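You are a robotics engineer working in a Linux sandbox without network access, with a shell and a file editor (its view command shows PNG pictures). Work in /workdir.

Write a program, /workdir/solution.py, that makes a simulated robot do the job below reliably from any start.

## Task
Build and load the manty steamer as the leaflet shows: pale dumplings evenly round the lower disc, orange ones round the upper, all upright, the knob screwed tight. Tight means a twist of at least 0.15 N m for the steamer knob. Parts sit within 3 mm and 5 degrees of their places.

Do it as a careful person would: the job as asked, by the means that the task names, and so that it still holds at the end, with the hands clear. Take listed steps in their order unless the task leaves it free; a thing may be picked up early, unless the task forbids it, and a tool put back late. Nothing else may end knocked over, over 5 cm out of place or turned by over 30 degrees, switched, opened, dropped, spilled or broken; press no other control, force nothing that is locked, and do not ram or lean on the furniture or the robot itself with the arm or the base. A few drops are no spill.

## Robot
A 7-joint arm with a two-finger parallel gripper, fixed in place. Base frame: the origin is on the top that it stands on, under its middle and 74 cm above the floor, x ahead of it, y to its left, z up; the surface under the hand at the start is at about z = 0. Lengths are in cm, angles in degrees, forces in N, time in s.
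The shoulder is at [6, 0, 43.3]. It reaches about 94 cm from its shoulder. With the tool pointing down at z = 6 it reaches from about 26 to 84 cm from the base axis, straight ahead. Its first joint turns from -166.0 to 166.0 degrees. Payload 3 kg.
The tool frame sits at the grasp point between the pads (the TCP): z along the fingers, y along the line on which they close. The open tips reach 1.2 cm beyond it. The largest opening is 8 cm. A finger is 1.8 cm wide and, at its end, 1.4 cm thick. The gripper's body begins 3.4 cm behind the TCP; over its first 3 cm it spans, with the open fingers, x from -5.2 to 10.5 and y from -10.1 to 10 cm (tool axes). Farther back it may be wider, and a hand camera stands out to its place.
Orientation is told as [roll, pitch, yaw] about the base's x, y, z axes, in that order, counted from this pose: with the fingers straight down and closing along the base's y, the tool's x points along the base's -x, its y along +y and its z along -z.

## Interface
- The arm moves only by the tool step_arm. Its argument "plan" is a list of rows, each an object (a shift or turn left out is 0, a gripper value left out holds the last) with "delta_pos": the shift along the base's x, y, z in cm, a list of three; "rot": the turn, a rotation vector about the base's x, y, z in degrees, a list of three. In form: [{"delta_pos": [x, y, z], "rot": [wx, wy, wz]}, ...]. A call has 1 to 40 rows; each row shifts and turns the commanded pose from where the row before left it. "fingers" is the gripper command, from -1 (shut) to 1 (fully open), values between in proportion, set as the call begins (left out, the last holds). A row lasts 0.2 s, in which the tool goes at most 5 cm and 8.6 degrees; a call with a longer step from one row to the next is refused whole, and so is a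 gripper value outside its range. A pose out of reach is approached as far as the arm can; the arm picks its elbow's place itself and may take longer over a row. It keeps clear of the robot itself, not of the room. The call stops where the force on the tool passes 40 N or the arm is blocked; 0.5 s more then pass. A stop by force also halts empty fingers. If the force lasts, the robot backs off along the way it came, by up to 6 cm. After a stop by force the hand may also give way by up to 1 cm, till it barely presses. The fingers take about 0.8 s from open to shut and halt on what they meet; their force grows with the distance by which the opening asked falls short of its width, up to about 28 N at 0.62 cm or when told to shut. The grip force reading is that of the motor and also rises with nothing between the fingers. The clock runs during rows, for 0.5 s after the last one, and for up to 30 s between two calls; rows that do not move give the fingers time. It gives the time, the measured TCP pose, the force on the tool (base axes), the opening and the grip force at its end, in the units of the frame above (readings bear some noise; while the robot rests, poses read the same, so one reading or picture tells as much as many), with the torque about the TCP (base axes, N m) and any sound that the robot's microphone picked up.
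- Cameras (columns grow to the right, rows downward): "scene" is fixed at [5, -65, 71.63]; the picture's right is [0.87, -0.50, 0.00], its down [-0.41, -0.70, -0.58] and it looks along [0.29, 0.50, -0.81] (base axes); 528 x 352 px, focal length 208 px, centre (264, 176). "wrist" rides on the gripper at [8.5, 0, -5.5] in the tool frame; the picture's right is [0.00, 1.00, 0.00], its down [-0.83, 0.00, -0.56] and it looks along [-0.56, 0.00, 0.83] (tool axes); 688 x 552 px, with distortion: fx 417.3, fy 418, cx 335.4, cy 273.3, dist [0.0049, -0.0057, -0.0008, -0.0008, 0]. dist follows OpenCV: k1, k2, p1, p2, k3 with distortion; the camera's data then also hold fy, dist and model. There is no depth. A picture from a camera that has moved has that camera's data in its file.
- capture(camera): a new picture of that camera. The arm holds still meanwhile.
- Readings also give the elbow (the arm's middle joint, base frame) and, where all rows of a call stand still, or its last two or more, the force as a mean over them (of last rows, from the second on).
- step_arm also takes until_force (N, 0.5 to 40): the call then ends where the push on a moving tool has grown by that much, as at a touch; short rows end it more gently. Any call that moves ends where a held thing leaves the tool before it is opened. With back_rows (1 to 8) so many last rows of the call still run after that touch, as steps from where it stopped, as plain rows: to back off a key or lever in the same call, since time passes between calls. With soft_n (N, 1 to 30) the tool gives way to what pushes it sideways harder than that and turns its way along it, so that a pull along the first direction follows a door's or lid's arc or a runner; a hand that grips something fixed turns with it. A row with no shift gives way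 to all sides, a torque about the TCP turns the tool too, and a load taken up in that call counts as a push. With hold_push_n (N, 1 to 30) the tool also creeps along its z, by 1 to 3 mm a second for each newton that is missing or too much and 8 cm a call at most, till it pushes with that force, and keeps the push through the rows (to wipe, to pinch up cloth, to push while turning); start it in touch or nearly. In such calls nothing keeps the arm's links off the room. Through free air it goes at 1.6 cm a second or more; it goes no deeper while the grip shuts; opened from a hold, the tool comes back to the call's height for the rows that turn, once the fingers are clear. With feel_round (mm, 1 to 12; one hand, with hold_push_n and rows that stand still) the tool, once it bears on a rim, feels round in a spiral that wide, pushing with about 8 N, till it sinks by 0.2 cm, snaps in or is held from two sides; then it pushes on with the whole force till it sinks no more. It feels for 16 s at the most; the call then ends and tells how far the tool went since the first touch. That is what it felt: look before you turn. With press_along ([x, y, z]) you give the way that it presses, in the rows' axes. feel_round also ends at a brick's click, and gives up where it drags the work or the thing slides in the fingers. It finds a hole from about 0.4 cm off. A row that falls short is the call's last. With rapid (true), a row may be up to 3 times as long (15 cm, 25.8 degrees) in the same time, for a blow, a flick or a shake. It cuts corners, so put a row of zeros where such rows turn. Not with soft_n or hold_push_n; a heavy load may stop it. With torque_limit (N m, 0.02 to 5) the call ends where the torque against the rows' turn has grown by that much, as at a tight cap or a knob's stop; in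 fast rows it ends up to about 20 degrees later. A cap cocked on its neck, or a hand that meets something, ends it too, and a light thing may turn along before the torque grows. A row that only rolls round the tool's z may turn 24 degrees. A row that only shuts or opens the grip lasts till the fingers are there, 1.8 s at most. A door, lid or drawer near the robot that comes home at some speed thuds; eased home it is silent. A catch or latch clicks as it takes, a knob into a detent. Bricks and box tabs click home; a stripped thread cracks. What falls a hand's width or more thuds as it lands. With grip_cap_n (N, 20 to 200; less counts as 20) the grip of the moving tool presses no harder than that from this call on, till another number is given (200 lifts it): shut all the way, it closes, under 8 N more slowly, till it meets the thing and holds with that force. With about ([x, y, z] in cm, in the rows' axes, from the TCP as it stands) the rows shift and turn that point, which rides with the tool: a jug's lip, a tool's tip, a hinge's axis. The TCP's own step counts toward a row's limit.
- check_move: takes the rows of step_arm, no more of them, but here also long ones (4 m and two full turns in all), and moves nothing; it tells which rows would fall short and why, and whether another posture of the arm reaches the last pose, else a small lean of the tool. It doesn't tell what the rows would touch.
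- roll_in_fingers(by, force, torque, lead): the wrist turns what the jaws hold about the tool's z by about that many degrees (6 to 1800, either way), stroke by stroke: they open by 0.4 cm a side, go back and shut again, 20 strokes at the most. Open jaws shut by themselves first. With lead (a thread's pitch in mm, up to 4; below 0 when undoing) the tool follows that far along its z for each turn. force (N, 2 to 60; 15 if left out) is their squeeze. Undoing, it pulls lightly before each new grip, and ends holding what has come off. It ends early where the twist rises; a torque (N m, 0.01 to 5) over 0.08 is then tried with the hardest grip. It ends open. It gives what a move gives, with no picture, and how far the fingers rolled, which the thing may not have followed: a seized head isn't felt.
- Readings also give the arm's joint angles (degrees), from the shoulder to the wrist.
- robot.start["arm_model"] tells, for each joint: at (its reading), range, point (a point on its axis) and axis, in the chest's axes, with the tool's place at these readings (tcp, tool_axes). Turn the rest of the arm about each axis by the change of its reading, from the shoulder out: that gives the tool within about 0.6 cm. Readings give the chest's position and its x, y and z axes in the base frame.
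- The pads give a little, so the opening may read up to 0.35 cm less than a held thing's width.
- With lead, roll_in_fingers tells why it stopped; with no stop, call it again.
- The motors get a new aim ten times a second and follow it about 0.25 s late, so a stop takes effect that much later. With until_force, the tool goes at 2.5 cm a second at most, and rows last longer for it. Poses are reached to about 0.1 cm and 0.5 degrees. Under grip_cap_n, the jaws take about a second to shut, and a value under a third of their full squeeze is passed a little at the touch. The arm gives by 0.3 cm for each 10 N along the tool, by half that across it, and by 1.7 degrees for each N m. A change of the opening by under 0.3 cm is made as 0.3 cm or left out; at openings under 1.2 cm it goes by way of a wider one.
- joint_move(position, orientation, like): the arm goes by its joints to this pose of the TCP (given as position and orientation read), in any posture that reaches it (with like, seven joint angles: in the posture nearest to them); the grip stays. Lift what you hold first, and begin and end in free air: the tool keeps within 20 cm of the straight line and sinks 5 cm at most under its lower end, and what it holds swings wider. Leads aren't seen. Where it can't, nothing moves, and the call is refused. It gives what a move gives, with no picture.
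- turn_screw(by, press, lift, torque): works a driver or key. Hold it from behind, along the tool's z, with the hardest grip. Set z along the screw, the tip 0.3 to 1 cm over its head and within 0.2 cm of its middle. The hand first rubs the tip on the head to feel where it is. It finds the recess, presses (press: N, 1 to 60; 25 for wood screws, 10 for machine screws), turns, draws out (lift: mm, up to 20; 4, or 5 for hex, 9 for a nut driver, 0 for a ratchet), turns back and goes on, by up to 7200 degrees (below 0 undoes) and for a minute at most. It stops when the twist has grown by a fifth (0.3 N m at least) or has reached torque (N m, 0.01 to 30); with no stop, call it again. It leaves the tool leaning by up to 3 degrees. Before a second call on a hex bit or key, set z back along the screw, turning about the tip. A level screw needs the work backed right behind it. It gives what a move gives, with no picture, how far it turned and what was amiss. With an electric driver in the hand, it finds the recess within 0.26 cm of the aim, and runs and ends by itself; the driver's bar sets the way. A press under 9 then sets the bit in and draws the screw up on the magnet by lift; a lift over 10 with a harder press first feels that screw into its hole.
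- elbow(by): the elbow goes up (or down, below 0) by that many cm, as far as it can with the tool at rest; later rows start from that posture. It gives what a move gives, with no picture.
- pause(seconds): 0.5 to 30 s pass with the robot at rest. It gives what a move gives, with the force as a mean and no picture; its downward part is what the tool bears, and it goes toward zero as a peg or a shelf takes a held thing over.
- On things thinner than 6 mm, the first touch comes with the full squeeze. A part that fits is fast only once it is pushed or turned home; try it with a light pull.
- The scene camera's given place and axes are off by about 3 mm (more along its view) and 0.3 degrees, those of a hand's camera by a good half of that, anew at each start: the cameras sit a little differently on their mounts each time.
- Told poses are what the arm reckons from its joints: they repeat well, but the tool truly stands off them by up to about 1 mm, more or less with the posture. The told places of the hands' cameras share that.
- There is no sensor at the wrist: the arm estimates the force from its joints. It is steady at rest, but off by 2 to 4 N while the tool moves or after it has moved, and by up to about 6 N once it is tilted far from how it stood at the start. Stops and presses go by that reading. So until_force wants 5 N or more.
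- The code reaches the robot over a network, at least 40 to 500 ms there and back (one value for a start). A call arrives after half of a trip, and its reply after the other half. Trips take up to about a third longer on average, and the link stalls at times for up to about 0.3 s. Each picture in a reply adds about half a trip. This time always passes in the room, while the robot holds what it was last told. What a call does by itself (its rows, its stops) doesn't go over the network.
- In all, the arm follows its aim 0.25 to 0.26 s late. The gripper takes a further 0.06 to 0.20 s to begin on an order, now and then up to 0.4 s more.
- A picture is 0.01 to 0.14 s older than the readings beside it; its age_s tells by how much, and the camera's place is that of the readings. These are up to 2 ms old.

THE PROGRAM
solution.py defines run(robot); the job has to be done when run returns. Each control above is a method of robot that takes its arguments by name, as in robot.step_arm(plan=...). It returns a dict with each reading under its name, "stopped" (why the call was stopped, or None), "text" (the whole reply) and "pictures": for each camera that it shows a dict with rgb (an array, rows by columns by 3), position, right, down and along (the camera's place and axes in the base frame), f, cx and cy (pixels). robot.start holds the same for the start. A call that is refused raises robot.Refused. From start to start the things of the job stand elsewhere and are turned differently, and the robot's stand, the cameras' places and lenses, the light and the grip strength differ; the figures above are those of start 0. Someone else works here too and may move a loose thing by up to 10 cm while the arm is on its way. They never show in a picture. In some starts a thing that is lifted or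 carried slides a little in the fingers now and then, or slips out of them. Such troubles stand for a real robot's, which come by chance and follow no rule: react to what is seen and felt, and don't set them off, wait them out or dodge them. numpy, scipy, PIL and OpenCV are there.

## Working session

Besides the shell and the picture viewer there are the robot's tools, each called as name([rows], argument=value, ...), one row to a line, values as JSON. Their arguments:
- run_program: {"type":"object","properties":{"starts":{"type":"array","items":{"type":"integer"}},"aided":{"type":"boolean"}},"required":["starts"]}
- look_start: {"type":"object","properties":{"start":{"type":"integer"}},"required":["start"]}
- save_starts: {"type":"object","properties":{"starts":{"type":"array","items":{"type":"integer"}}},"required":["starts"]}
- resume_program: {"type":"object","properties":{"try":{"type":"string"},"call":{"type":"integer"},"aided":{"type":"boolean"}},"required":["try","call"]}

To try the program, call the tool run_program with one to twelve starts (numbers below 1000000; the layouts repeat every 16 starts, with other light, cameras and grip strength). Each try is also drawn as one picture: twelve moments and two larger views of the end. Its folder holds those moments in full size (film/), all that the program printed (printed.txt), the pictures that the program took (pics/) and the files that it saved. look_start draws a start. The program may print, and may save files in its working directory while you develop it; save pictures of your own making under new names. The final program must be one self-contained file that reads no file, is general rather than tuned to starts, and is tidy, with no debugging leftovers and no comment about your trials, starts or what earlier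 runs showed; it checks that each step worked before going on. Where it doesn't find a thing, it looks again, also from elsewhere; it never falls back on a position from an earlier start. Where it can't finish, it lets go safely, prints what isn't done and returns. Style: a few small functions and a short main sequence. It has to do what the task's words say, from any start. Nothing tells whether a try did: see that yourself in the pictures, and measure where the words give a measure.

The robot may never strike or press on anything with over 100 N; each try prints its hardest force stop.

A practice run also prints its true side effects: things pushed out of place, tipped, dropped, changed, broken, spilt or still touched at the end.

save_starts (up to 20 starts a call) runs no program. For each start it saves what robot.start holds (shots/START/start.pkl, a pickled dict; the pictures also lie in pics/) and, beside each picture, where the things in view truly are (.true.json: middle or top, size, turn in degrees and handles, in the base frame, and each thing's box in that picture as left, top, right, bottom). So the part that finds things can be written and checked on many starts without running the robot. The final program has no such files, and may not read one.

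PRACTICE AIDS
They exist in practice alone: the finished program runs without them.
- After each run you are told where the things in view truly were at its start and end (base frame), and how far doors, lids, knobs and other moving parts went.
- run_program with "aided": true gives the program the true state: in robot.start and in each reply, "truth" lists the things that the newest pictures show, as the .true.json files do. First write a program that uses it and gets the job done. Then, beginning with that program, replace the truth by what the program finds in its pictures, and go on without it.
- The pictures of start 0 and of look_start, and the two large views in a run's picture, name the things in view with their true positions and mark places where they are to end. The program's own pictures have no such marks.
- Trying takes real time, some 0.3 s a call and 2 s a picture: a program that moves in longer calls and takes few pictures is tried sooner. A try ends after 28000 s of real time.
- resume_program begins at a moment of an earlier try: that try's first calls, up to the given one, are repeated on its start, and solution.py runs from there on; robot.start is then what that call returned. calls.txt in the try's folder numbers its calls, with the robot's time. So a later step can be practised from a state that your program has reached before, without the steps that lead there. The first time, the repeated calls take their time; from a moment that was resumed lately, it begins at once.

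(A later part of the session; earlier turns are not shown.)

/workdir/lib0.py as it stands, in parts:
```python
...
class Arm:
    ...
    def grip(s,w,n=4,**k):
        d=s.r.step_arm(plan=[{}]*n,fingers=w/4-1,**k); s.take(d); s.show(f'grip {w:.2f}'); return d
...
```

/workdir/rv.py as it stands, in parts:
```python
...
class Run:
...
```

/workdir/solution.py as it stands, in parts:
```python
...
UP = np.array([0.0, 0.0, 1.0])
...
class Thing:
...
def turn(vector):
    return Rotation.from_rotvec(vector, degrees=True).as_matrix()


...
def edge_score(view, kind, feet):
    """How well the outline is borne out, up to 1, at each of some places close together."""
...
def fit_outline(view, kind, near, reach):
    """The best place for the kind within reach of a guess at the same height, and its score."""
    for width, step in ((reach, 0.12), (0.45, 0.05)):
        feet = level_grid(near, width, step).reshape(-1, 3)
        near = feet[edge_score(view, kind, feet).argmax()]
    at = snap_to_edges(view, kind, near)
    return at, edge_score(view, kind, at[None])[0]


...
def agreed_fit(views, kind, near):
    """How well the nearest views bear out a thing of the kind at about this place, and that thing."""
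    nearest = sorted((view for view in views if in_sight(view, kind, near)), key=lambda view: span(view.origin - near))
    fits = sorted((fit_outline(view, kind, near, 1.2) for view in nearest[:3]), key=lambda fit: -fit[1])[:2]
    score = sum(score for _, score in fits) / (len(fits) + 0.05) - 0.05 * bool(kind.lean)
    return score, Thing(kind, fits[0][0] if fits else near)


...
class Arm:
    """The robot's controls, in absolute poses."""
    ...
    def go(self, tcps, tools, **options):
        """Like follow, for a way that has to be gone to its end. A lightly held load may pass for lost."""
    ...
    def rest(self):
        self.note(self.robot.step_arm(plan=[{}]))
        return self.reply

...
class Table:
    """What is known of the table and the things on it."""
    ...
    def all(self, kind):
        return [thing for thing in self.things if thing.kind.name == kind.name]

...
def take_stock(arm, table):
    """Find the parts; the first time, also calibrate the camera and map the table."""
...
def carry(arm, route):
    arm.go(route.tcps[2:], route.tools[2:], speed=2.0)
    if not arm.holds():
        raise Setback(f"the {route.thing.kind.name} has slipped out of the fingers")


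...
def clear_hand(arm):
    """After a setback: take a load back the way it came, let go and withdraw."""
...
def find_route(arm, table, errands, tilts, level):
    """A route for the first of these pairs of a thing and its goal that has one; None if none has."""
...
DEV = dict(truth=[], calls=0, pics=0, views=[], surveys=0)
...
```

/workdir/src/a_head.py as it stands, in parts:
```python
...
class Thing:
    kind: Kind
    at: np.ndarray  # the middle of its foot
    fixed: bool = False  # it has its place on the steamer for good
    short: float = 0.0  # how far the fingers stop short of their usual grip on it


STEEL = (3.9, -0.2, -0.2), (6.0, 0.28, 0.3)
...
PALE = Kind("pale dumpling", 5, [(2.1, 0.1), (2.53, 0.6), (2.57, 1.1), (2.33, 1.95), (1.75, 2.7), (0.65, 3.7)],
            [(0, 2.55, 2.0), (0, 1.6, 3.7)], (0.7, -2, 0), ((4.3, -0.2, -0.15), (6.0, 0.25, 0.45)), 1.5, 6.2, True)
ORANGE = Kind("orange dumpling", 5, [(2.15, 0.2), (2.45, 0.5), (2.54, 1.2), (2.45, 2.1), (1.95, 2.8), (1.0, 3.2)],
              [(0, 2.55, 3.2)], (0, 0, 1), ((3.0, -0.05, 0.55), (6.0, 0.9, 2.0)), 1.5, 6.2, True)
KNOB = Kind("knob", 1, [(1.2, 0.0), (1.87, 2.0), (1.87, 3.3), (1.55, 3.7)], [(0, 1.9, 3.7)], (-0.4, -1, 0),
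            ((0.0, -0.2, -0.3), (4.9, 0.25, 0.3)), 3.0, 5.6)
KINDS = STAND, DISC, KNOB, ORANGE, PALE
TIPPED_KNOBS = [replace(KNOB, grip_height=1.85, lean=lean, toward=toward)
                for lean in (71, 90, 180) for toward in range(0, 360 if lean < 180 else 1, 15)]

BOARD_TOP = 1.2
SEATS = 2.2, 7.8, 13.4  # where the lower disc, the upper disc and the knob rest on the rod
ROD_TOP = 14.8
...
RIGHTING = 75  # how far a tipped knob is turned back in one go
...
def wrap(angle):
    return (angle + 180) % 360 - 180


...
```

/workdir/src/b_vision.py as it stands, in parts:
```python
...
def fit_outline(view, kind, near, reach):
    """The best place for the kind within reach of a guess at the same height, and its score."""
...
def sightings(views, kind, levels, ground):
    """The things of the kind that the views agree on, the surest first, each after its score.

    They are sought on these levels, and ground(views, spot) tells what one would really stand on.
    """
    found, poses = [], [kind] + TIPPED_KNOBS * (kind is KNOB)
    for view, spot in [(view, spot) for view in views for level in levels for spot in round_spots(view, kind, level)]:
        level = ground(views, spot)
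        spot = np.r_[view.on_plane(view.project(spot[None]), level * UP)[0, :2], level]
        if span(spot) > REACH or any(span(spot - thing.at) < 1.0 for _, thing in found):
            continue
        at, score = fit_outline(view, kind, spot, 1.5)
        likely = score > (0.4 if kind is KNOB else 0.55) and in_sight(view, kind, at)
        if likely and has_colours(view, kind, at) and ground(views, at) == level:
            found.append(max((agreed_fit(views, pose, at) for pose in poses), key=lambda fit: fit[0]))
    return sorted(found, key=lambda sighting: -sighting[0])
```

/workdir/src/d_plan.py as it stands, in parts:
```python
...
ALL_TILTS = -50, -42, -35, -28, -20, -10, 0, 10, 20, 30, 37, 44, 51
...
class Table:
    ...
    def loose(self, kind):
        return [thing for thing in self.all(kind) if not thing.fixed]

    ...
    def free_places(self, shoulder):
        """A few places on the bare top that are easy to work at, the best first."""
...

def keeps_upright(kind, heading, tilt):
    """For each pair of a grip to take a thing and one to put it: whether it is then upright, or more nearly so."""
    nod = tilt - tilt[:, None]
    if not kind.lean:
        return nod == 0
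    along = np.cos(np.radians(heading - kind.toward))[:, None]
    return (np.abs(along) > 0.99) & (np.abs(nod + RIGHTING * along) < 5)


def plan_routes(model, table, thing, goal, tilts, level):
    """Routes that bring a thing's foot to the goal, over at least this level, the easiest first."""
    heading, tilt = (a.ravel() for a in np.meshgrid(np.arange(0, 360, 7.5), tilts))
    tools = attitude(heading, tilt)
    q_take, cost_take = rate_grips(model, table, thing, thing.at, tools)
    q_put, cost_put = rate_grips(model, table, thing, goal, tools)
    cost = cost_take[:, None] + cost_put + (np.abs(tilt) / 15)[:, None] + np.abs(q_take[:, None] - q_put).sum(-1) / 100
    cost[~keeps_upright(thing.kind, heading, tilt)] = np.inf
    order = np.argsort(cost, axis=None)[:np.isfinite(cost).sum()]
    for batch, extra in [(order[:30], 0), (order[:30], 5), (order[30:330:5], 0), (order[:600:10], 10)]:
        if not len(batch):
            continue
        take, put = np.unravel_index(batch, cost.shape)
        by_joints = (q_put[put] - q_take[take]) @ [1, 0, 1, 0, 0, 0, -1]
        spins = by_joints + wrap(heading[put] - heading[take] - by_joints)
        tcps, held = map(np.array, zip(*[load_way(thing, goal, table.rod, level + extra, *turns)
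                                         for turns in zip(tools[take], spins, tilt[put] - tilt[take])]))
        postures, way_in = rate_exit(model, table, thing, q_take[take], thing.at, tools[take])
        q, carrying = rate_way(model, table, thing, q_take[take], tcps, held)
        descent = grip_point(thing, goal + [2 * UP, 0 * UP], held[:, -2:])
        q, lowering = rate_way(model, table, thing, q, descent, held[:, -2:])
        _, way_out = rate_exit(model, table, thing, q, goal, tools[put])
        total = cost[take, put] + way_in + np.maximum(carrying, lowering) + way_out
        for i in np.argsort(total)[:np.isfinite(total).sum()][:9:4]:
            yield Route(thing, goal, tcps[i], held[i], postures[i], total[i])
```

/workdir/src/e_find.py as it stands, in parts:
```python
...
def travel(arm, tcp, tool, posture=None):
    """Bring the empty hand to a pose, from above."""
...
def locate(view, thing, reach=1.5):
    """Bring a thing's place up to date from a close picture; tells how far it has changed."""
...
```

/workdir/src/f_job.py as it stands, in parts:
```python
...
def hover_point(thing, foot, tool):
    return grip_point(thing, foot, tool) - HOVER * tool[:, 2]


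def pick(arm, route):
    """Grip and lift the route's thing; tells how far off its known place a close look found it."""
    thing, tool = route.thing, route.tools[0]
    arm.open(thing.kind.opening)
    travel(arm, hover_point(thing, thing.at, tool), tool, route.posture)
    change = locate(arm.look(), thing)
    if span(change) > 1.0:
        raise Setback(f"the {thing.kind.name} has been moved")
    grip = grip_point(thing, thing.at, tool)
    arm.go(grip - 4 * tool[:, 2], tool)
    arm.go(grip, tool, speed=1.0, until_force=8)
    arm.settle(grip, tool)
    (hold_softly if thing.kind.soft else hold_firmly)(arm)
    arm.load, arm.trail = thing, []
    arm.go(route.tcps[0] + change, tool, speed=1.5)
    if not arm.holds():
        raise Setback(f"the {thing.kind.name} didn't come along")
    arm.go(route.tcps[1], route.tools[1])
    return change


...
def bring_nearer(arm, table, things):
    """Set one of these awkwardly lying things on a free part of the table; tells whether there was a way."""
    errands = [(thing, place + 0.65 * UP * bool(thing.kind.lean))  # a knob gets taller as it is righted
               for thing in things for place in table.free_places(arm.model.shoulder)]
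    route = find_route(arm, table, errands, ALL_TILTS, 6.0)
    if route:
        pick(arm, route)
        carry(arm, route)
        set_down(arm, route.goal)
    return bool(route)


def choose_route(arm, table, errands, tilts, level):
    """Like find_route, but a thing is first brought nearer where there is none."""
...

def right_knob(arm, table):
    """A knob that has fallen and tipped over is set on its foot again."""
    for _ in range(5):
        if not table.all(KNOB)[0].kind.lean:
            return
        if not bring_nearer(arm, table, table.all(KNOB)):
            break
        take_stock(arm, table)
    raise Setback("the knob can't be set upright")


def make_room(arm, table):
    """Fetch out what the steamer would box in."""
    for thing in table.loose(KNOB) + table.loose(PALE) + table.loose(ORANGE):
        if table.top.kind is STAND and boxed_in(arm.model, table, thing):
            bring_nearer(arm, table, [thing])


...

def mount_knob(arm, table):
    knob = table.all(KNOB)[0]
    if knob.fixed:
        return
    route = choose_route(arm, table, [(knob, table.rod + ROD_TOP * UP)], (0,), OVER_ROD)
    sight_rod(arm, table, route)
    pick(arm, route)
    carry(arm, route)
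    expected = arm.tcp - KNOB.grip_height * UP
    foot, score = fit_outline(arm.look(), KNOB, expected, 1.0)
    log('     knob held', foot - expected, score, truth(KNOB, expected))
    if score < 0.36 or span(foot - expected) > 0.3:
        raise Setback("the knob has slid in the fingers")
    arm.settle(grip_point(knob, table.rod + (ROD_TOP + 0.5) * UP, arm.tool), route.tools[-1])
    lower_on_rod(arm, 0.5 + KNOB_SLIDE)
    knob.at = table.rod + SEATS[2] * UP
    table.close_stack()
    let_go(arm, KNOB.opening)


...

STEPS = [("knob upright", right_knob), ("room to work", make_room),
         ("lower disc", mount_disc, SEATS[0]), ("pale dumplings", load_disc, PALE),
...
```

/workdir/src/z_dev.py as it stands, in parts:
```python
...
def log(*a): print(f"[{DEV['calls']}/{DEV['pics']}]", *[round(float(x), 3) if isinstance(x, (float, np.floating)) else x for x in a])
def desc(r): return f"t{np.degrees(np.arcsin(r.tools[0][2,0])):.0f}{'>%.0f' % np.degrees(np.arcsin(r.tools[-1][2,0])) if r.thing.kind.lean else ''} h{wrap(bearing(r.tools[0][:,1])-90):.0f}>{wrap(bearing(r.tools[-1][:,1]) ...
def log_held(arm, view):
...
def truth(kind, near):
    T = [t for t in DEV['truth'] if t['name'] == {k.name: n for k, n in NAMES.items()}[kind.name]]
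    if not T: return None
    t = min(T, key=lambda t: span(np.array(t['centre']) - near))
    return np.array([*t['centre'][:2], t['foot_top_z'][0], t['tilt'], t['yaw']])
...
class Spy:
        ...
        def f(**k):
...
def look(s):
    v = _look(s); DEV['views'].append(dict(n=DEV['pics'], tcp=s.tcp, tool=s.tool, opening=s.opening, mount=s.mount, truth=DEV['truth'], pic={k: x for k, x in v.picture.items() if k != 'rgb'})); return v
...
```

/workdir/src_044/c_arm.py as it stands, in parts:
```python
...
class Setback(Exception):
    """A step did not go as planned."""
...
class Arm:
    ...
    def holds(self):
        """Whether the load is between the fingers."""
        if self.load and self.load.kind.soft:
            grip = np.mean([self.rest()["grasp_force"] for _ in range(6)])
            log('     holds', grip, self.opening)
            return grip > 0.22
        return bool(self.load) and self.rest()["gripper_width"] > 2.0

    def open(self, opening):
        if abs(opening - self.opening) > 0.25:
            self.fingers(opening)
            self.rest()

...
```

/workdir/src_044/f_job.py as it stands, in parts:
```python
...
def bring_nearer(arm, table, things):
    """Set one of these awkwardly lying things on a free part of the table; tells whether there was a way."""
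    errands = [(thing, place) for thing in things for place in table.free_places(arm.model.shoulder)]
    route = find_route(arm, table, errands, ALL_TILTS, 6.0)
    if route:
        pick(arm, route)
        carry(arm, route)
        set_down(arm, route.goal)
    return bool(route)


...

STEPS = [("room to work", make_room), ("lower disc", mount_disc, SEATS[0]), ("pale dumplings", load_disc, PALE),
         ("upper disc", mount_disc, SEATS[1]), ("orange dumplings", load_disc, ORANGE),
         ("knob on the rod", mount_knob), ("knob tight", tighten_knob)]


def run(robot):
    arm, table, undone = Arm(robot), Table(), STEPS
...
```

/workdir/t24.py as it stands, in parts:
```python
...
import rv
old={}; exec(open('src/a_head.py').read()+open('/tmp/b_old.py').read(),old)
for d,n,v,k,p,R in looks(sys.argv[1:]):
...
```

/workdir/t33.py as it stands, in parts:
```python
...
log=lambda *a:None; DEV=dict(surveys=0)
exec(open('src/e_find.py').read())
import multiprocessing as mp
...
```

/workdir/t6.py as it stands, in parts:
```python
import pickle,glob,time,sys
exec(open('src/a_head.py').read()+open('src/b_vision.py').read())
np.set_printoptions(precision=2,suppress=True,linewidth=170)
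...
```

```bash
cd /workdir && cat > ed.py <<'E'
def sub(f, a, b, n=1):
    s=open(f).read(); assert s.count(a)>=1, (f,a); assert n==0 or s.count(a)==n, (f,a,s.count(a)); open(f,'w').write(s.replace(a,b))
def between(f, a, b, new):
    s=open(f).read(); i=s.index(a); j=s.index(b,i); open(f,'w').write(s[:i]+new+s[j:])
A='src/a_head.py'; B='src/b_vision.py'; C='src/c_arm.py'; D='src/d_plan.py'; E='src/e_find.py'; F='src/f_job.py'; Z='src/z_dev.py'
E
python - <<'E'
from ed import *
between(A,'TIPPED_KNOBS =','\nBOARD_TOP','''KNOB_POSES = [KNOB, replace(KNOB, grip_height=3.3, lean=180)] + [
    replace(KNOB, grip_height=2.7, opening=6.0, lean=lean, toward=toward)
    for lean in (71, 90) for toward in range(0, 360, 15)]
''')
sub(A,'''usual grip on it
''','''usual grip on it
    nod: float = 0.0  # how far it is to be tipped toward upright while it is carried
''')
sub(B,'''    found, poses = [], [kind] + TIPPED_KNOBS * (kind is KNOB)
''','''    found, poses = [], KNOB_POSES if kind is KNOB else [kind]
''')
sub(C,'["gripper_width"] > 2.0','["gripper_width"] > 1.5')
between(D,'def keeps_upright','def plan_routes','''def nods_rightly(thing, heading, tilt):
    """For each pair of a grip to take a thing and one to put it: whether it tips the thing as is wanted."""
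    nod = tilt - tilt[:, None]
    if not thing.nod or thing.kind.lean == 180:
        return np.abs(np.abs(nod) - thing.nod) <= thing.nod / 15
    along = np.cos(np.radians(heading - thing.kind.toward))[:, None]
    return (np.abs(along) > 0.99) & (np.abs(nod + thing.nod * along) <= thing.nod / 15)


''')
sub(D,'~keeps_upright(thing.kind,','~nods_rightly(thing,')
between(F,'    errands = [(thing, place + 0.65','    route = find_route','''    errands = [(thing, place) for thing in things for place in table.free_places(arm.model.shoulder)]
''')
sub(F,'''def pick(arm, route):
    """Grip and lift the route's thing; tells how far off its known place a close look found it."""
    thing, tool = route.thing, route.tools[0]
    arm.open(thing.kind.opening)
    travel(arm, hover_point(thing, thing.at, tool), tool, route.posture)
    change = locate(arm.look(), thing)
''','''def close_look(arm, route):
    """A picture of the route's thing from just before the grip."""
    thing, tool = route.thing, route.tools[0]
    arm.open(thing.kind.opening)
    travel(arm, hover_point(thing, thing.at, tool), tool, route.posture)
    return arm.look()


def pick(arm, route):
    """Grip and lift the route's thing; tells how far off its known place a close look found it."""
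    thing, tool = route.thing, route.tools[0]
    change = locate(close_look(arm, route), thing)
''')
between(F,'def right_knob','def make_room','')
sub(F,'''def mount_knob(''','''def inspect_knob(arm, table, knob):
    """Find from close by how the knob lies, and on what."""
    view = close_look(arm, choose_route(arm, table, [(knob, knob.at)], ALL_TILTS, 6.0))
    fits = [(*fit_outline(view, pose, np.r_[knob.at[:2], level], 2.5), pose)
            for level in {0.0, BOARD_TOP, knob.at[2]} for pose in KNOB_POSES]
    knob.at, score, knob.kind = max(fits, key=lambda fit: fit[1])
    log('INSPECT', [(p.lean, p.toward, a[2].item(), round(float(s), 2)) for a, s, p in sorted(fits, key=lambda f: -f[1])[:4]], knob.at, truth(KNOB, knob.at))
    if score < 0.6:
        raise Setback("the knob is not where it was")


def right_knob(arm, table):
    """A knob that has fallen and tipped over is set on its foot again, if need be by way of a free place."""
    for knob in table.loose(KNOB) * 7:
        inspect_knob(arm, table, knob)
        if knob.kind is KNOB:
            return
        knob.nod = RIGHTING
        righted = bring_nearer(arm, table, [knob])
        knob.nod = 0.0
        if not righted and not bring_nearer(arm, table, [knob]):
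            break
    if table.loose(KNOB):
        raise Setback("the knob can't be set upright")


def mount_knob(''')
between(F,'STEPS = [','def run','''STEPS = [("room to work", make_room), ("lower disc", mount_disc, SEATS[0]), ("pale dumplings", load_disc, PALE),
         ("upper disc", mount_disc, SEATS[1]), ("orange dumplings", load_disc, ORANGE),
         ("knob upright", right_knob), ("knob on the rod", mount_knob), ("knob tight", tighten_knob)]


''')
sub(Z,"if r.thing.kind.lean else","if r.thing.nod else")
E
cat > t49.py <<'E'
# multi-pose fit on all saved knob hover views
from rv import *
import re
for d in sorted(sum([glob.glob(f'runs/{p}_*') for p in sys.argv[1:]],[])):
    R=Run(d)
    for l in open(d+'/printed.txt'):
        m=re.match(r'\[\d+/(\d+)\]   seen knob',l)
        if not m: continue
        n=int(m.group(1)); v=R.view(n); T=R.truth(n,KNOB)
        if not T: continue
        p=T[0][1]*[1,1,0]+[.5,.4,0]; t0=time.time()
        fits=sorted([(*fit_outline(v,pose,np.r_[p[:2],level],2.5),pose) for level in (0.0,1.2) for pose in KNOB_POSES],key=lambda f:-f[1])
        a,s,k=fits[0]
        other=[(kk.lean,kk.toward,aa[2].item(),round(float(ss),2)) for aa,ss,kk in fits if aa[2]!=a[2] or abs(kk.lean-k.lean)>30 or abs(wrap(kk.toward-k.toward))>40][0]
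        print(d[5:],n,'true',T[0][2],'fit',(k.lean,k.toward,a[2].item(),round(float(s),2)),'other',other,(a-T[0][1])[:2],f'{time.time()-t0:.1f}')
E
python t49.py 045 043
```

```text
043_start11 64 true 0 fit (0.0, 0.0, 0.0, 0.92) other (90, 255, 0.0, 0.65) [-0.05  0.06] 2.9
043_start12 77 true 0 fit (0.0, 0.0, 0.0, 0.91) other (71, 45, 0.0, 0.67) [0.04 0.02] 2.3
043_start18 84 true 0 fit (0.0, 0.0, 0.0, 0.92) other (180, 0.0, 0.0, 0.63) [-0.08 -0.01] 2.6
043_start25 71 true 0 fit (0.0, 0.0, 0.0, 0.86) other (180, 0.0, 0.0, 0.68) [-0.02 -0.02] 2.1
043_start29 86 true 0 fit (0.0, 0.0, 0.0, 0.84) other (71, 120, 0.0, 0.72) [-0.02 -0.15] 2.1
043_start32 77 true 0 fit (0.0, 0.0, 0.0, 0.91) other (71, 300, 0.0, 0.73) [ 0.06 -0.01] 2.0
043_start33 76 true 0 fit (0.0, 0.0, 0.0, 0.91) other (180, 0.0, 0.0, 0.68) [0.01 0.13] 1.6
043_start34 64 true 0 fit (0.0, 0.0, 0.0, 0.93) other (180, 0.0, 0.0, 0.66) [-0.05  0.05] 1.8
043_start35 77 true 0 fit (0.0, 0.0, 0.0, 0.93) other (71, 300, 0.0, 0.73) [-0.   -0.01] 1.9
043_start39 79 true 0 fit (0.0, 0.0, 0.0, 0.94) other (180, 0.0, 1.2, 0.94) [0.03 0.02] 2.0
043_start39 81 true 0 fit (0.0, 0.0, 0.0, 0.93) other (90, 150, 0.0, 0.68) [-0.08  0.04] 2.3
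043_start42 17 true 0 fit (0.0, 0.0, 0.0, 0.92) other (180, 0.0, 1.2, 0.92) [0.02 0.06] 1.9
043_start42 83 true 0 fit (0.0, 0.0, 0.0, 0.9) other (71, 210, 0.0, 0.66) [0.07 0.06] 1.9
043_start45 65 true 0 fit (0.0, 0.0, 0.0, 0.89) other (71, 120, 0.0, 0.78) [-0.06 -0.07] 1.9
045_start1 17 true 0 fit (0.0, 0.0, 0.0, 0.9) other (71, 300, 0.0, 0.69) [-0.01  0.04] 1.9
045_start1 30 true 180 fit (180, 0.0, 0.0, 0.88) other (180, 0.0, 1.2, 0.64) [-0.11 -0.14] 2.4
045_start1 43 true 180 fit (180, 0.0, 0.0, 0.9) other (90, 180, 0.0, 0.81) [ 0.05 -0.  ] 2.0
045_start1 56 true 180 fit (180, 0.0, 0.0, 0.94) other (90, 165, 0.0, 0.8) [ 0.03 -0.04] 2.0
045_start1 69 true 180 fit (180, 0.0, 0.0, 0.87) other (90, 150, 0.0, 0.8) [ 0.05 -0.04] 2.1
045_start1 82 true 71 fit (71, 105, 0.0, 0.84) other (71, 150, 0.0, 0.8) [-0.27  0.04] 2.0
045_start1 95 true 0 fit (0.0, 0.0, 0.0, 0.87) other (71, 345, 0.0, 0.72) [-0.1  -0.04] 2.4
045_start12 17 true 0 fit (0.0, 0.0, 0.0, 0.9) other (71, 120, 0.0, 0.71) [ 0.04 -0.01] 2.1
045_start12 30 true 90 fit (90, 210, 0.0, 0.9) other (71, 255, 0.0, 0.65) [-0.04 -0.03] 2.2
045_start12 43 true 0 fit (0.0, 0.0, 0.0, 0.92) other (90, 255, 0.0, 0.65) [-0.04  0.  ] 2.2
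045_start12 56 true 160 fit (90, 15, 1.2, 0.68) other (90, 285, 1.2, 0.63) [ 0.27 -1.25] 2.2
045_start12 69 true 160 fit (71, 180, 0.0, 0.76) other (90, 30, 0.0, 0.58) [ 0.68 -0.08] 2.7
045_start12 82 true 180 fit (180, 0.0, 0.0, 0.91) other (90, 165, 0.0, 0.74) [ 0.11 -0.01] 2.3
045_start12 95 true 74 fit (71, 120, 0.0, 0.9) other (90, 285, 0.0, 0.69) [0.21 0.19] 2.4
045_start12 108 true 74 fit (71, 120, 0.0, 0.89) other (90, 285, 0.0, 0.73) [0.21 0.24] 2.2
045_start12 121 true 74 fit (71, 105, 0.0, 0.88) other (71, 150, 0.0, 0.78) [-0.01  0.31] 2.2
045_start12 134 true 0 fit (0.0, 0.0, 0.0, 0.91) other (180, 0.0, 0.0, 0.68) [-0.02  0.04] 2.0
045_start3 17 true 0 fit (0.0, 0.0, 0.0, 0.92) other (71, 15, 0.0, 0.71) [ 0.02 -0.01] 1.8
045_start3 30 true 71 fit (71, 210, 0.0, 0.91) other (71, 165, 0.0, 0.75) [-0.26  0.01] 1.9
045_start3 43 true 0 fit (0.0, 0.0, 0.0, 0.92) other (90, 105, 0.0, 0.71) [-0.03  0.03] 1.9
045_start6 17 true 0 fit (0.0, 0.0, 0.0, 0.92) other (71, 315, 0.0, 0.69) [-0.12  0.02] 1.9
045_start6 30 true 0 fit (0.0, 0.0, 0.0, 0.92) other (180, 0.0, 0.0, 0.75) [-0.16  0.01] 2.3
045_start6 43 true 90 fit (90, 15, 0.0, 0.83) other (90, 210, 0.0, 0.51) [-0.07  0.02] 1.8
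045_start6 56 true 0 fit (0.0, 0.0, 0.0, 0.93) other (180, 0.0, 0.0, 0.71) [-0.04 -0.03] 1.7
045_start6 81 true 71 fit (71, 150, 0.0, 0.89) other (71, 285, 0.0, 0.6) [-0.3   0.19] 1.9
045_start6 94 true 71 fit (71, 150, 0.0, 0.9) other (71, 105, 0.0, 0.61) [-0.33  0.17] 1.7
045_start6 131 true 71 fit (71, 150, 0.0, 0.91) other (71, 195, 0.0, 0.85) [-0.23  0.22] 2.3
```

```bash
cd /workdir && python - <<'E'
from ed import *
sub(B,'''    score = sum(score for _, score in fits) / (len(fits) + 0.05) - 0.05 * bool(kind.lean)
    return score, Thing(kind, fits[0][0] if fits else near)
''','''    return sum(score for _, score in fits) / (len(fits) + 0.05), Thing(kind, fits[0][0] if fits else near)
''')
sub(B,'''    return at, edge_score(view, kind, at[None])[0]
''','''    return at, edge_score(view, kind, at[None])[0] - 0.05 * bool(kind.lean)  # in doubt, a thing is upright
''')
sub(F,'if score < 0.6:\n        raise Setback("the knob is not','if score < 0.55:\n        raise Setback("the knob is not')
E
cat > exp11.py <<'E'

def _run(robot):
    arm, table = Arm(robot), Table()
    rng = np.random.default_rng(int(abs(arm.tcp[1]) * 1000))
    def knob_truth():
        for v in DEV['views'][::-1][:12]:
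            for t in v['truth']:
                if 'knob' in t['name']: return t['centre'], t['tilt']
    drops = fails = 0
    while fails < 3:
        try:
            take_stock(arm, table)
            k = table.all(KNOB)[0]
            log('STATE', k.kind.lean, k.kind.toward, k.at, 'truth', knob_truth())
            right_knob(arm, table)
            fails = 0
            log('AFTER', k.kind.lean, k.at, 'truth', truth(KNOB, k.at))
            if drops == 5: return
            route = find_route(arm, table, [(k, p) for p in table.free_places(arm.model.shoulder)], (0,), 8.0)
            pick(arm, route); carry(arm, route)
            arm.go(route.goal + rng.uniform(8, 20) * UP, turn(rng.normal(0, 4, 3)) @ arm.tool)
            drops += 1
            log('DROP', arm.tcp)
            arm.open(8.0); arm.load = None; arm.rest()
        except (Setback, robot.Refused) as e:
            log('SETBACK', e); clear_hand(arm); fails += 1
E
cat src/[a-z]_*.py exp11.py > solution.py; python -c "import solution"
```

```text
(no output)
```

run_program(starts=[1,3,6,12,8,13], aided=true)

```text
start 1: the program ran to its end; ended at 1103 s after 561 calls; force stops 0; side effects: none; picture: runs/046_start1/film.png
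truly, at the start (base frame, cm): steamer stand middle [55.0, -16.1, 7.4], turned -41.0 degrees; steamer disc middle [39.9, 3.8, 2.8], turned -38.0 degrees; meat dumpling middle [17.4, -14.9, 3.1], turned -38.0 degrees; meat dumpling middle [24.1, -20.3, 3.1], turned 12.0 degrees; meat dumpling middle [31.2, -25.4, 3.1], turned 62.0 degrees; meat dumpling middle [25.2, -11.9, 3.1], turned 112.0 degrees; meat dumpling middle [32.0, -17.4, 3.1], turned 162.0 degrees; steamer disc middle [80.9, -32.0, 2.8], turned -44.0 degrees; pumpkin dumpling middle [57.4, -41.3, 2.8], turned -72.0 degrees; pumpkin dumpling middle [59.9, -49.6, 2.8], turned -22.0 degrees; pumpkin dumpling middle [62.9, -57.7, 2.8], turned 28.0 degrees; pumpkin dumpling middle [65.5, -43.2, 2.8], turned 78.0 degrees; pumpkin dumpling middle [68.1, -51.5, 2.8], turned 128.0 degrees; steamer knob middle [48.7, -31.7, 1.9], turned -42.0 degrees; meat dumpling board middle [26.3, -17.5, 0.6], turned -38.0 degrees; pumpkin dumpling board middle [63.3, -48.5, 0.6], turned -72.0 degrees
truly, at the end (base frame, cm): steamer stand middle [55.0, -16.1, 7.4], turned -41.0 degrees; steamer disc middle [39.9, 3.8, 2.8], turned -38.0 degrees; meat dumpling middle [17.4, -14.9, 3.1], turned -38.0 degrees; meat dumpling middle [24.1, -20.3, 3.1], turned 12.0 degrees; meat dumpling middle [31.2, -25.4, 3.1], turned 62.0 degrees; meat dumpling middle [25.2, -11.9, 3.1], turned 112.0 degrees; meat dumpling middle [32.0, -17.4, 3.1], turned 162.0 degrees; steamer disc middle [80.9, -32.0, 2.8], turned -44.0 degrees; pumpkin dumpling middle [57.4, -41.3, 2.8], turned -72.0 degrees; pumpkin dumpling middle [59.9, -49.6, 2.8], turned -22.0 degrees; pumpkin dumpling middle [62.9, -57.7, 2.8], turned 28.0 degrees; pumpkin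 dumpling middle [65.5, -43.2, 2.8], turned 78.0 degrees; pumpkin dumpling middle [68.1, -51.5, 2.8], turned 128.0 degrees; steamer knob middle [42.0, -34.0, 1.9], turned -117.0 degrees; meat dumpling board middle [26.3, -17.5, 0.6], turned -38.0 degrees; pumpkin dumpling board middle [63.3, -48.5, 0.6], turned -72.0 degrees

start 3: the program ran to its end; ended at 1408 s after 724 calls; force stops 0; side effects: none; picture: runs/046_start3/film.png
truly, at the start (base frame, cm): steamer stand middle [53.9, 24.1, 7.4], turned -28.0 degrees; steamer disc middle [22.9, 33.1, 2.8], turned -2.0 degrees; meat dumpling middle [18.6, 9.1, 3.1], turned -9.0 degrees; meat dumpling middle [27.0, 7.6, 3.1], turned 41.0 degrees; meat dumpling middle [35.7, 6.6, 3.1], turned 91.0 degrees; meat dumpling middle [23.9, 15.5, 3.1], turned 141.0 degrees; meat dumpling middle [32.5, 14.1, 3.1], turned -169.0 degrees; steamer disc middle [81.9, 35.5, 2.8], turned 14.0 degrees; pumpkin dumpling middle [71.1, 9.3, 2.8], turned -16.0 degrees; pumpkin dumpling middle [79.3, 6.8, 2.8], turned 34.0 degrees; pumpkin dumpling middle [87.7, 4.7, 2.8], turned 84.0 degrees; pumpkin dumpling middle [77.1, 15.0, 2.8], turned 134.0 degrees; pumpkin dumpling middle [85.5, 12.5, 2.8], turned -176.0 degrees; steamer knob middle [58.1, 8.3, 1.9], turned -9.0 degrees; meat dumpling board middle [27.6, 11.2, 0.6], turned -9.0 degrees; pumpkin dumpling board middle [80.3, 10.3, 0.6], turned -16.0 degrees
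truly, at the end (base frame, cm): steamer stand middle [53.9, 24.1, 7.4], turned -28.0 degrees; steamer disc middle [22.9, 33.1, 2.8], turned -2.0 degrees; meat dumpling middle [18.6, 9.1, 3.1], turned -9.0 degrees; meat dumpling middle [27.0, 7.6, 3.1], turned 41.0 degrees; meat dumpling middle [35.7, 6.6, 3.1], turned 91.0 degrees; meat dumpling middle [23.9, 15.5, 3.1], turned 141.0 degrees; meat dumpling middle [32.5, 14.1, 3.1], turned -169.0 degrees; steamer disc middle [81.9, 35.5, 2.8], turned 14.0 degrees; pumpkin dumpling middle [71.1, 9.3, 2.8], turned -16.0 degrees; pumpkin dumpling middle [79.3, 6.8, 2.8], turned 34.0 degrees; pumpkin dumpling middle [87.7, 4.7, 2.8], turned 84.0 degrees; pumpkin dumpling middle [77.1, 15.0, 2.8], turned 134.0 degrees; pumpkin dumpling middle [85.5, 12.5, 2.8], turned -176.0 degrees; steamer knob middle [51.8, 21.7, 2.9], turned 3.0 degrees

start 6: the program ran to its end; ended at 939 s after 507 calls; force stops 0; side effects: none; picture: runs/046_start6/film.png
truly, at the start (base frame, cm): steamer stand middle [56.6, -18.9, 7.4], turned -59.0 degrees; steamer disc middle [38.9, 0.0, 2.8], turned -74.0 degrees; meat dumpling middle [20.2, -18.1, 3.1], turned -49.0 degrees; meat dumpling middle [25.6, -24.8, 3.1], turned 1.0 degrees; meat dumpling middle [31.5, -31.2, 3.1], turned 51.0 degrees; meat dumpling middle [28.4, -16.8, 3.1], turned 101.0 degrees; meat dumpling middle [34.0, -23.4, 3.1], turned 151.0 degrees; steamer disc middle [81.2, -32.5, 2.8], turned -49.0 degrees; pumpkin dumpling middle [57.2, -42.8, 2.8], turned -59.0 degrees; pumpkin dumpling middle [61.5, -50.2, 2.8], turned -9.0 degrees; pumpkin dumpling middle [66.3, -57.5, 2.8], turned 41.0 degrees; pumpkin dumpling middle [65.5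, -42.8, 2.8], turned 91.0 degrees; pumpkin dumpling middle [69.9, -50.2, 2.8], turned 141.0 degrees; steamer knob middle [47.9, -36.2, 1.9], turned -64.0 degrees; steamer leaflet middle [76.7, 2.8, 13.3], turned -45.0 degrees; meat dumpling board middle [28.4, -22.4, 0.6], turned -49.0 degrees
truly, at the end (base frame, cm): steamer stand middle [56.6, -18.9, 7.4], turned -59.0 degrees; steamer disc middle [38.9, 0.0, 2.8], turned -74.0 degrees; meat dumpling middle [20.2, -18.1, 3.1], turned -49.0 degrees; meat dumpling middle [25.6, -24.8, 3.1], turned 1.0 degrees; meat dumpling middle [31.3, -31.1, 3.1], turned 50.0 degrees; meat dumpling middle [28.4, -16.8, 3.1], turned 101.0 degrees; meat dumpling middle [34.0, -23.4, 3.1], turned 151.0 degrees; steamer disc middle [81.2, -32.5, 2.8], turned -49.0 degrees; pumpkin dumpling middle [57.2, -42.8, 2.8], turned -59.0 degrees; pumpkin dumpling middle [61.5, -50.2, 2.8], turned -9.0 degrees; pumpkin dumpling middle [66.3, -57.5, 2.8], turned 41.0 degrees; pumpkin dumpling middle [65.5, -42.8, 2.8], turned 91.0 degrees; pumpkin dumpling middle [69.9, -50.2, 2.8], turned 141.0 degrees; steamer knob middle [49.1, -41.8, 1.9], turned 124.0 degrees; pumpkin dumpling board middle [64.6, -48.4, 0.6], turned -59.0 degrees; meat dumpling board middle [28.4, -22.4, 0.6], turned -49.0 degrees

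start 12: the program ran to its end; ended at 1248 s after 727 calls; force stops 0; side effects: none; picture: runs/046_start12/film.png
truly, at the start (base frame, cm): steamer stand middle [55.4, -17.5, 7.4], turned -39.0 degrees; steamer disc middle [41.1, 3.4, 2.8], turned -50.0 degrees; meat dumpling middle [22.2, -14.7, 3.1], turned -70.0 degrees; meat dumpling middle [24.9, -22.9, 3.1], turned -20.0 degrees; meat dumpling middle [28.1, -31.0, 3.1], turned 30.0 degrees; meat dumpling middle [30.4, -16.4, 3.1], turned 80.0 degrees; meat dumpling middle [33.2, -24.6, 3.1], turned 130.0 degrees; steamer disc middle [76.6, -31.8, 2.8], turned -44.0 degrees; pumpkin dumpling middle [52.7, -47.8, 2.8], turned -34.0 degrees; pumpkin dumpling middle [59.7, -52.8, 2.8], turned 16.0 degrees; pumpkin dumpling middle [67.1, -57.4, 2.8], turned 66.0 degrees; pumpkin dumpling middle [60.2, -44.3, 2.8], turned 116.0 degrees; pumpkin dumpling middle [67.4, -49.3, 2.8], turned 166.0 degrees; steamer knob middle [50.5, -34.3, 1.9], turned -29.0 degrees; meat dumpling board middle [28.3, -21.7, 0.6], turned -70.0 degrees
truly, at the end (base frame, cm): steamer stand middle [55.4, -17.5, 7.4], turned -39.0 degrees; steamer disc middle [41.1, 3.4, 2.8], turned -50.0 degrees; meat dumpling middle [22.2, -14.7, 3.1], turned -70.0 degrees; meat dumpling middle [24.9, -22.9, 3.1], turned -20.0 degrees; meat dumpling middle [28.1, -31.0, 3.1], turned 30.0 degrees; meat dumpling middle [30.4, -16.4, 3.1], turned 80.0 degrees; meat dumpling middle [33.0, -24.7, 3.1], turned 129.0 degrees; steamer disc middle [76.6, -31.8, 2.8], turned -44.0 degrees; pumpkin dumpling middle [52.7, -47.8, 2.8], turned -34.0 degrees; pumpkin dumpling middle [59.7, -52.8, 2.8], turned 16.0 degrees; pumpkin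 dumpling middle [67.1, -57.4, 2.8], turned 66.0 degrees; pumpkin dumpling middle [60.2, -44.3, 2.8], turned 116.0 degrees; pumpkin dumpling middle [67.4, -49.3, 2.8], turned 166.0 degrees; steamer knob middle [42.1, -26.1, 1.9], turned 68.0 degrees; meat dumpling board middle [28.3, -21.7, 0.6], turned -70.0 degrees; pumpkin dumpling board middle [61.7, -49.8, 0.6], turned -34.0 degrees

start 8: the program ran to its end; ended at 875 s after 483 calls; force stops 0; side effects: none; picture: runs/046_start8/film.png
truly, at the start (base frame, cm): steamer stand middle [52.6, -17.3, 7.4], turned -34.0 degrees; steamer disc middle [38.9, 4.6, 2.8], turned -65.0 degrees; meat dumpling middle [17.9, -16.3, 3.1], turned -46.0 degrees; meat dumpling middle [23.7, -22.6, 3.1], turned 4.0 degrees; meat dumpling middle [29.9, -28.7, 3.1], turned 54.0 degrees; meat dumpling middle [26.0, -14.5, 3.1], turned 104.0 degrees; meat dumpling middle [31.9, -20.8, 3.1], turned 154.0 degrees; steamer disc middle [81.6, -35.7, 2.8], turned -78.0 degrees; pumpkin dumpling middle [53.2, -44.7, 2.8], turned -53.0 degrees; pumpkin dumpling middle [58.2, -51.8, 2.8], turned -3.0 degrees; pumpkin dumpling middle [63.6, -58.6, 2.8], turned 47.0 degrees; pumpkin dumpling middle [61.5, -44.0, 2.8], turned 97.0 degrees; pumpkin dumpling middle [66.6, -51.0, 2.8], turned 147.0 degrees; steamer knob middle [39.3, -33.5, 1.9], turned -75.0 degrees; meat dumpling board middle [26.3, -20.1, 0.6], turned -46.0 degrees; pumpkin dumpling board middle [61.1, -49.6, 0.6], turned -53.0 degrees
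truly, at the end (base frame, cm): steamer stand middle [52.6, -17.3, 7.4], turned -34.0 degrees; steamer disc middle [38.9, 4.6, 2.8], turned -65.0 degrees; meat dumpling middle [17.9, -16.3, 3.1], turned -46.0 degrees; meat dumpling middle [23.7, -22.6, 3.1], turned 4.0 degrees; meat dumpling middle [29.9, -28.7, 3.1], turned 54.0 degrees; meat dumpling middle [26.0, -14.5, 3.1], turned 104.0 degrees; meat dumpling middle [31.9, -20.8, 3.1], turned 154.0 degrees; steamer disc middle [81.6, -35.7, 2.8], turned -78.0 degrees; pumpkin dumpling middle [53.2, -44.7, 2.8], turned -53.0 degrees; pumpkin dumpling middle [58.2, -51.8, 2.8], turned -3.0 degrees; pumpkin dumpling middle [63.6, -58.6, 2.8], turned 47.0 degrees; pumpkin dumpling middle [61.5, -44.0, 2.8], turned 97.0 degrees; pumpkin dumpling middle [66.6, -51.0, 2.8], turned 147.0 degrees; steamer knob middle [55.1, -40.6, 3.1], turned 50.0 degrees; pumpkin dumpling board middle [61.1, -49.6, 0.6], turned -53.0 degrees; meat dumpling board middle [26.3, -20.1, 0.6], turned -46.0 degrees

start 13: the program ran to its end; ended at 532 s after 287 calls; force stops 0; side effects: mt knob on the floor; picture: runs/046_start13/film.png
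truly, at the start (base frame, cm): steamer stand middle [56.5, -17.9, 7.4], turned -40.0 degrees; steamer disc middle [40.4, 2.0, 2.8], turned -67.0 degrees; meat dumpling middle [21.4, -15.1, 3.1], turned -75.0 degrees; meat dumpling middle [23.4, -23.4, 3.1], turned -25.0 degrees; meat dumpling middle [25.9, -31.8, 3.1], turned 25.0 degrees; meat dumpling middle [29.3, -17.4, 3.1], turned 75.0 degrees; meat dumpling middle [31.4, -25.8, 3.1], turned 125.0 degrees; steamer disc middle [82.7, -34.1, 2.8], turned -44.0 degrees; pumpkin dumpling middle [59.6, -44.2, 2.8], turned -66.0 degrees; pumpkin dumpling middle [62.9, -52.2, 2.8], turned -16.0 degrees; pumpkin dumpling middle [66.7, -60.0, 2.8], turned 34.0 degrees; pumpkin dumpling middle [67.8, -45.3, 2.8], turned 84.0 degrees; pumpkin dumpling middle [71.2, -53.3, 2.8], turned 134.0 degrees; steamer knob middle [53.2, -37.7, 1.9], turned -21.0 degrees; meat dumpling board middle [26.8, -22.5, 0.6], turned -75.0 degrees
truly, at the end (base frame, cm): steamer stand middle [56.5, -17.9, 7.4], turned -40.0 degrees; steamer disc middle [40.4, 2.0, 2.8], turned -67.0 degrees; meat dumpling middle [25.9, -31.8, 3.1], turned 25.0 degrees; meat dumpling middle [31.4, -25.8, 3.1], turned 125.0 degrees; steamer disc middle [82.7, -34.1, 2.8], turned -44.0 degrees; pumpkin dumpling middle [59.6, -44.2, 2.8], turned -66.0 degrees; pumpkin dumpling middle [62.9, -52.2, 2.8], turned -16.0 degrees; pumpkin dumpling middle [66.7, -60.0, 2.8], turned 34.0 degrees; pumpkin dumpling middle [67.8, -45.3, 2.8], turned 84.0 degrees; pumpkin dumpling middle [71.2, -53.3, 2.8], turned 134.0 degrees; steamer knob middle [-6.5, -199.7, -72.1], turned 102.0 degrees; meat dumpling board middle [26.8, -22.5, 0.6], turned -75.0 degrees
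```

```bash
cd /workdir && for s in 1 3 6 12 8 13; do echo == $s; grep -v '^$' runs/046_start$s/printed.txt | python -c "
import sys,re
o=[]
for l in sys.stdin:
    l=l.strip(); t=l.split(' ',1)[1] if ' ' in l else l
    if t.startswith('DROP'): print(' '.join(o)); o=[l.split()[0]]
    elif t.startswith('STATE'): o.append('S'+t[5:].replace('truth','').replace('  ',' '))
    elif t.startswith('INSPECT'):
        m=re.match(r'INSPECT \[\((.*?)\),.*\] \[(.*)\] \[(.*)\]',t); o.append('I(%s|%s)'%(m.group(1).replace(' ',''),m.group(3).split()[3]) if m else t)
    elif t.startswith('no route'): o.append('x')
    elif t.startswith('route'): o.append(re.search(r' (t\S+)',t).group(1)+re.search(r' (c\d+)',t).group(1))
    elif t.startswith(('SETB','EXC')): o.append(l[:70])
    elif t.startswith('AFTER'): o.append('OK')
print(' '.join(o))
"; done
```

```text
== 1
S 0.0 0.0 [ 48.6 -31.63  0. ] ([48.7, -31.7, 1.9], 0) t0c0 I(0.0,0.0,0.0,0.91|0.) OK t0c0
[65/18] S 71 15 [ 35.64 -41.68  0. ] ([35.5, -41.7, 1.7], 71) t0c0 I(180,0.0,0.0,0.59|71.) t-28>44c5 [120/32] SETBACK stopped in row 11: the held thing left the tool; the  S 0.0 0.0 [ 31.99 -40.46  0. ] ([32.1, -40.5, 1.9], 0) t0c0 I(0.0,0.0,0.0,0.9|0.) OK t0c0
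[175/46] S 0.0 0.0 [ 43.35 -26.21  0. ] ([43.7, -26.1, 1.9], 180) t0c0 I(180,0.0,0.0,0.88|180.) t-28>44c6 t0c0 I(0.0,0.0,0.0,0.56|71.) OK t0c0 [248/62] SETBACK the knob is not where it was S 71 75 [ 47.04 -37.69  0. ] ([47.1, -37.8, 1.7], 71) t0c0 I(71,75,0.0,0.59|71.) t-20>51c6 t0c0 I(0.0,0.0,0.0,0.89|0.) OK t0c0
[332/78] S 90 165 [ 65.54 -14.66  1.2 ] ([66.5, -14.5, 1.9], 90) t0c0 I(90,180,0.0,0.79|90.) t-20>51c38 [382/92] SETBACK stopped in row 6: the held thing left the tool; the c S 90 180 [ 65.83 -14.41  0. ] ([66.1, -14.6, 1.9], 90) t0c0 I(90,165,0.0,0.76|90.) t-20>51c17 t0c0 I(0.0,0.0,0.0,0.92|0.) OK t0c0
[472/108] S 0.0 0.0 [ 47.62 -42.08  0. ] ([47.7, -42.1, 1.9], 0) t0c0 I(0.0,0.0,0.0,0.92|0.) OK t0c0
[526/122] S 0.0 0.0 [ 41.81 -33.96  0. ] ([42.0, -34.0, 1.9], 0) t0c0 I(0.0,0.0,0.0,0.91|0.) OK
== 3
S 0.0 0.0 [58.27 8.39 0. ] ([58.1, 8.3, 1.9], 0) t0c0 I(0.0,0.0,0.0,0.9|0.) OK t0c1
[67/18] S 0.0 0.0 [35.95 25.86 0. ] ([36.1, 26.1, 1.9], 180) t0c0 I(180,0.0,0.0,0.86|180.) t-20>51c6 t0c0 I(71,135,0.0,0.57|72.) x x x t0c2 t0c0 I(71,75,0.0,0.64|72.) t37>-35c12 t0c0 I(0.0,0.0,0.0,0.91|0.) OK t0c1 [207/38] SETBACK the knob didn't come along S 0.0 0.0 [48.15 35.3  0. ] ([48.1, 35.2, 1.9], 0) t0c0 I(0.0,0.0,0.0,0.91|0.) OK t0c0
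[262/52] S 0.0 0.0 [39.09 38.93 0. ] ([39.1, 38.8, 1.9], 0) t0c0 I(0.0,0.0,0.0,0.91|0.) OK t0c4
[316/66] S 0.0 0.0 [55.64 11.38 0. ] ([55.7, 11.6, 1.9], 180) t0c0 I(180,0.0,0.0,0.86|180.) t-20>51c11 t0c0 I(0.0,0.0,0.0,0.55|71.) [382/81] SETBACK the knob is not where it was S 71 90 [41.35 37.41 0. ] ([41.4, 37.0, 1.7], 71) t0c0 I(71,90,0.0,0.68|71.) x x x t0c14 t0c0 I(71,45,0.0,0.62|71.) t-28>44c8 t0c0 I(0.0,0.0,0.0,0.91|0.) OK t0c1
[501/99] [577/135] SETBACK a knob is nowhere to be seen [650/171] SETBACK a knob is nowhere to be seen [723/207] SETBACK a knob is nowhere to be seen
== 6
S 0.0 0.0 [ 47.81 -35.91  0. ] ([47.9, -36.2, 1.9], 0) t0c0 I(0.0,0.0,0.0,0.92|0.) OK t0c0
[65/18] S 71 105 [ 36.87 -39.03  0. ] ([37.0, -39.3, 1.8], 74) t0c0 I(71,105,0.0,0.83|74.) t-28>44c27 t0c0 I(0.0,0.0,0.0,0.88|0.) OK t0c0
[152/34] S 71 90 [ 63.46 -29.38  0. ] ([63.3, -29.3, 1.7], 71) t0c0 I(90,315,0.0,0.59|71.) t-20>51c6 t0c0 I(0.0,0.0,0.0,0.91|0.) OK t0c0
[237/50] S 71 300 [ 43.53 -28.92  0. ] ([43.5, -28.7, 1.7], 71) t0c0 I(71,300,0.0,0.59|71.) t-20>51c7 t0c0 I(0.0,0.0,0.0,0.93|0.) OK t0c0
[322/66] S 90 285 [ 47.77 -44.35  0. ] ([47.7, -44.4, 1.7], 71) t0c0 I(71,285,0.0,0.88|71.) t-20>51c9 t0c0 I(0.0,0.0,0.0,0.9|0.) OK t0c0
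[408/82] S 0.0 0.0 [ 52.11 -45.6  0. ] ([52.6, -45.9, 1.9], 180) t0c0 I(180,0.0,0.0,0.89|180.) t-20>51c4 t0c0 I(71,120,0.0,0.85|71.) t-20>51c41 t0c0 I(0.0,0.0,0.0,0.89|0.) OK
== 12
S 0.0 0.0 [ 50.38 -34.3  0. ] ([50.5, -34.3, 1.9], 0) t0c0 I(0.0,0.0,0.0,0.92|0.) OK t0c0
[66/18] S 0.0 0.0 [ 43.79 -22.79  0. ] ([44.1, -22.5, 1.9], 180) t0c0 I(180,0.0,0.0,0.85|180.) t-20>51c9 t0c0 I(71,225,0.0,0.88|71.) t-20>51c5 [149/34] SETBACK stopped in row 6: the held thing left the tool; the c S 71 270 [ 44.37 -37.89  0. ] ([44.4, -37.7, 1.7], 71) t0c0 I(71,270,0.0,0.82|71.) t-20>51c6 [202/48] SETBACK stopped in row 6: the held thing left the tool; the c S 71 255 [ 41.18 -38.91  0. ] ([41.3, -38.7, 1.7], 71) t0c0 I(71,255,0.0,0.89|71.) t-20>51c6 t0c0 I(0.0,0.0,0.0,0.91|0.) OK t0c0
[291/64] S 0.0 0.0 [ 49.31 -31.77  0. ] ([49.8, -31.7, 1.9], 180) t0c0 I(180,0.0,0.0,0.86|180.) t-20>51c3 t0c0 I(71,135,0.0,0.66|71.) t-20>51c13 t0c0 I(0.0,0.0,0.0,0.9|0.) OK t0c0
[405/82] S 0.0 0.0 [ 30.64 -48.4  0. ] ([31.0, -48.6, 1.9], 180) t0c0 I(180,0.0,0.0,0.87|180.) t-20>51c4 t0c0 I(90,60,0.0,0.6|71.) t-20>51c7 t0c0 I(0.0,0.0,0.0,0.93|0.) OK t0c0
[522/100] S 0.0 0.0 [ 41.75 -36.16  0. ] ([41.9, -36.1, 1.9], 0) t0c0 I(0.0,0.0,0.0,0.89|0.) OK t0c0 [574/114] SETBACK stopped in row 4: the held thing left the tool; the  S 0.0 0.0 [ 41.65 -36.23  0. ] ([41.8, -36.2, 1.9], 0) t0c0 I(0.0,0.0,0.0,0.93|0.) OK t0c0
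[631/128] S 71 135 [ 39.99 -10.41  0. ] ([40.2, -10.6, 1.8], 74) t0c1 I(71,150,0.0,0.66|74.) x x x t0c1 t0c0 I(71,120,0.0,0.69|71.) t-20>51c8 t0c0 I(0.0,0.0,0.0,0.9|0.) OK
== 8
S 0.0 0.0 [ 39.03 -33.6  0. ] ([39.3, -33.5, 1.9], 0) t0c0 I(0.0,0.0,0.0,0.89|0.) OK t0c0
[67/18] S 0.0 0.0 [ 31.9 -37.03  0. ] ([31.9, -37.1, 1.9], 180) t0c0 I(180,0.0,0.0,0.83|180.) t-28>44c5 t0c0 I(71,45,0.0,0.65|74.) t51>-20c8 t0c0 I(0.0,0.0,0.0,0.89|0.) OK t0c1
[184/36] S 0.0 0.0 [ 44.91 -38.09  0. ] ([45.1, -38.1, 1.9], 0) t0c0 I(0.0,0.0,0.0,0.88|0.) OK t0c0
[238/50] S 0.0 0.0 [ 34.2 -34.97  0. ] ([34.8, -34.8, 1.9], 180) t0c0 I(180,0.0,0.0,0.79|180.) t51>-20c5 t0c0 I(71,330,0.0,0.63|74.) t37>-35c29 t0c0 I(0.0,0.0,0.0,0.89|0.) OK t0c1
[356/68] S 180 0.0 [ 54.96 -40.88  1.2 ] ([55.1, -40.6, 3.1], 180) t0c22 I(180,0.0,0.0,0.78|180.) t-28>44c11 [397/82] SETBACK the knob is not where it was S 180 0.0 [ 54.94 -40.46  1.2 ] ([55.1, -40.6, 3.1], 180) t0c19 I(180,0.0,0.0,0.76|180.) t-28>44c7 [438/96] SETBACK the knob is not where it was S 180 0.0 [ 54.95 -40.42  1.2 ] ([55.1, -40.6, 3.1], 180) t0c17 I(71,225,0.0,0.79|180.) x x x t0c12 [481/110] SETBACK the knob is not where it was
== 13
S 0.0 0.0 [ 53.11 -37.62  0. ] ([53.2, -37.7, 1.9], 0) t0c0 I(0.0,0.0,0.0,0.89|0.) OK t0c0
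[64/18] [140/54] SETBACK a knob is nowhere to be seen [213/90] SETBACK a knob is nowhere to be seen [286/126] SETBACK a knob is nowhere to be seen
```

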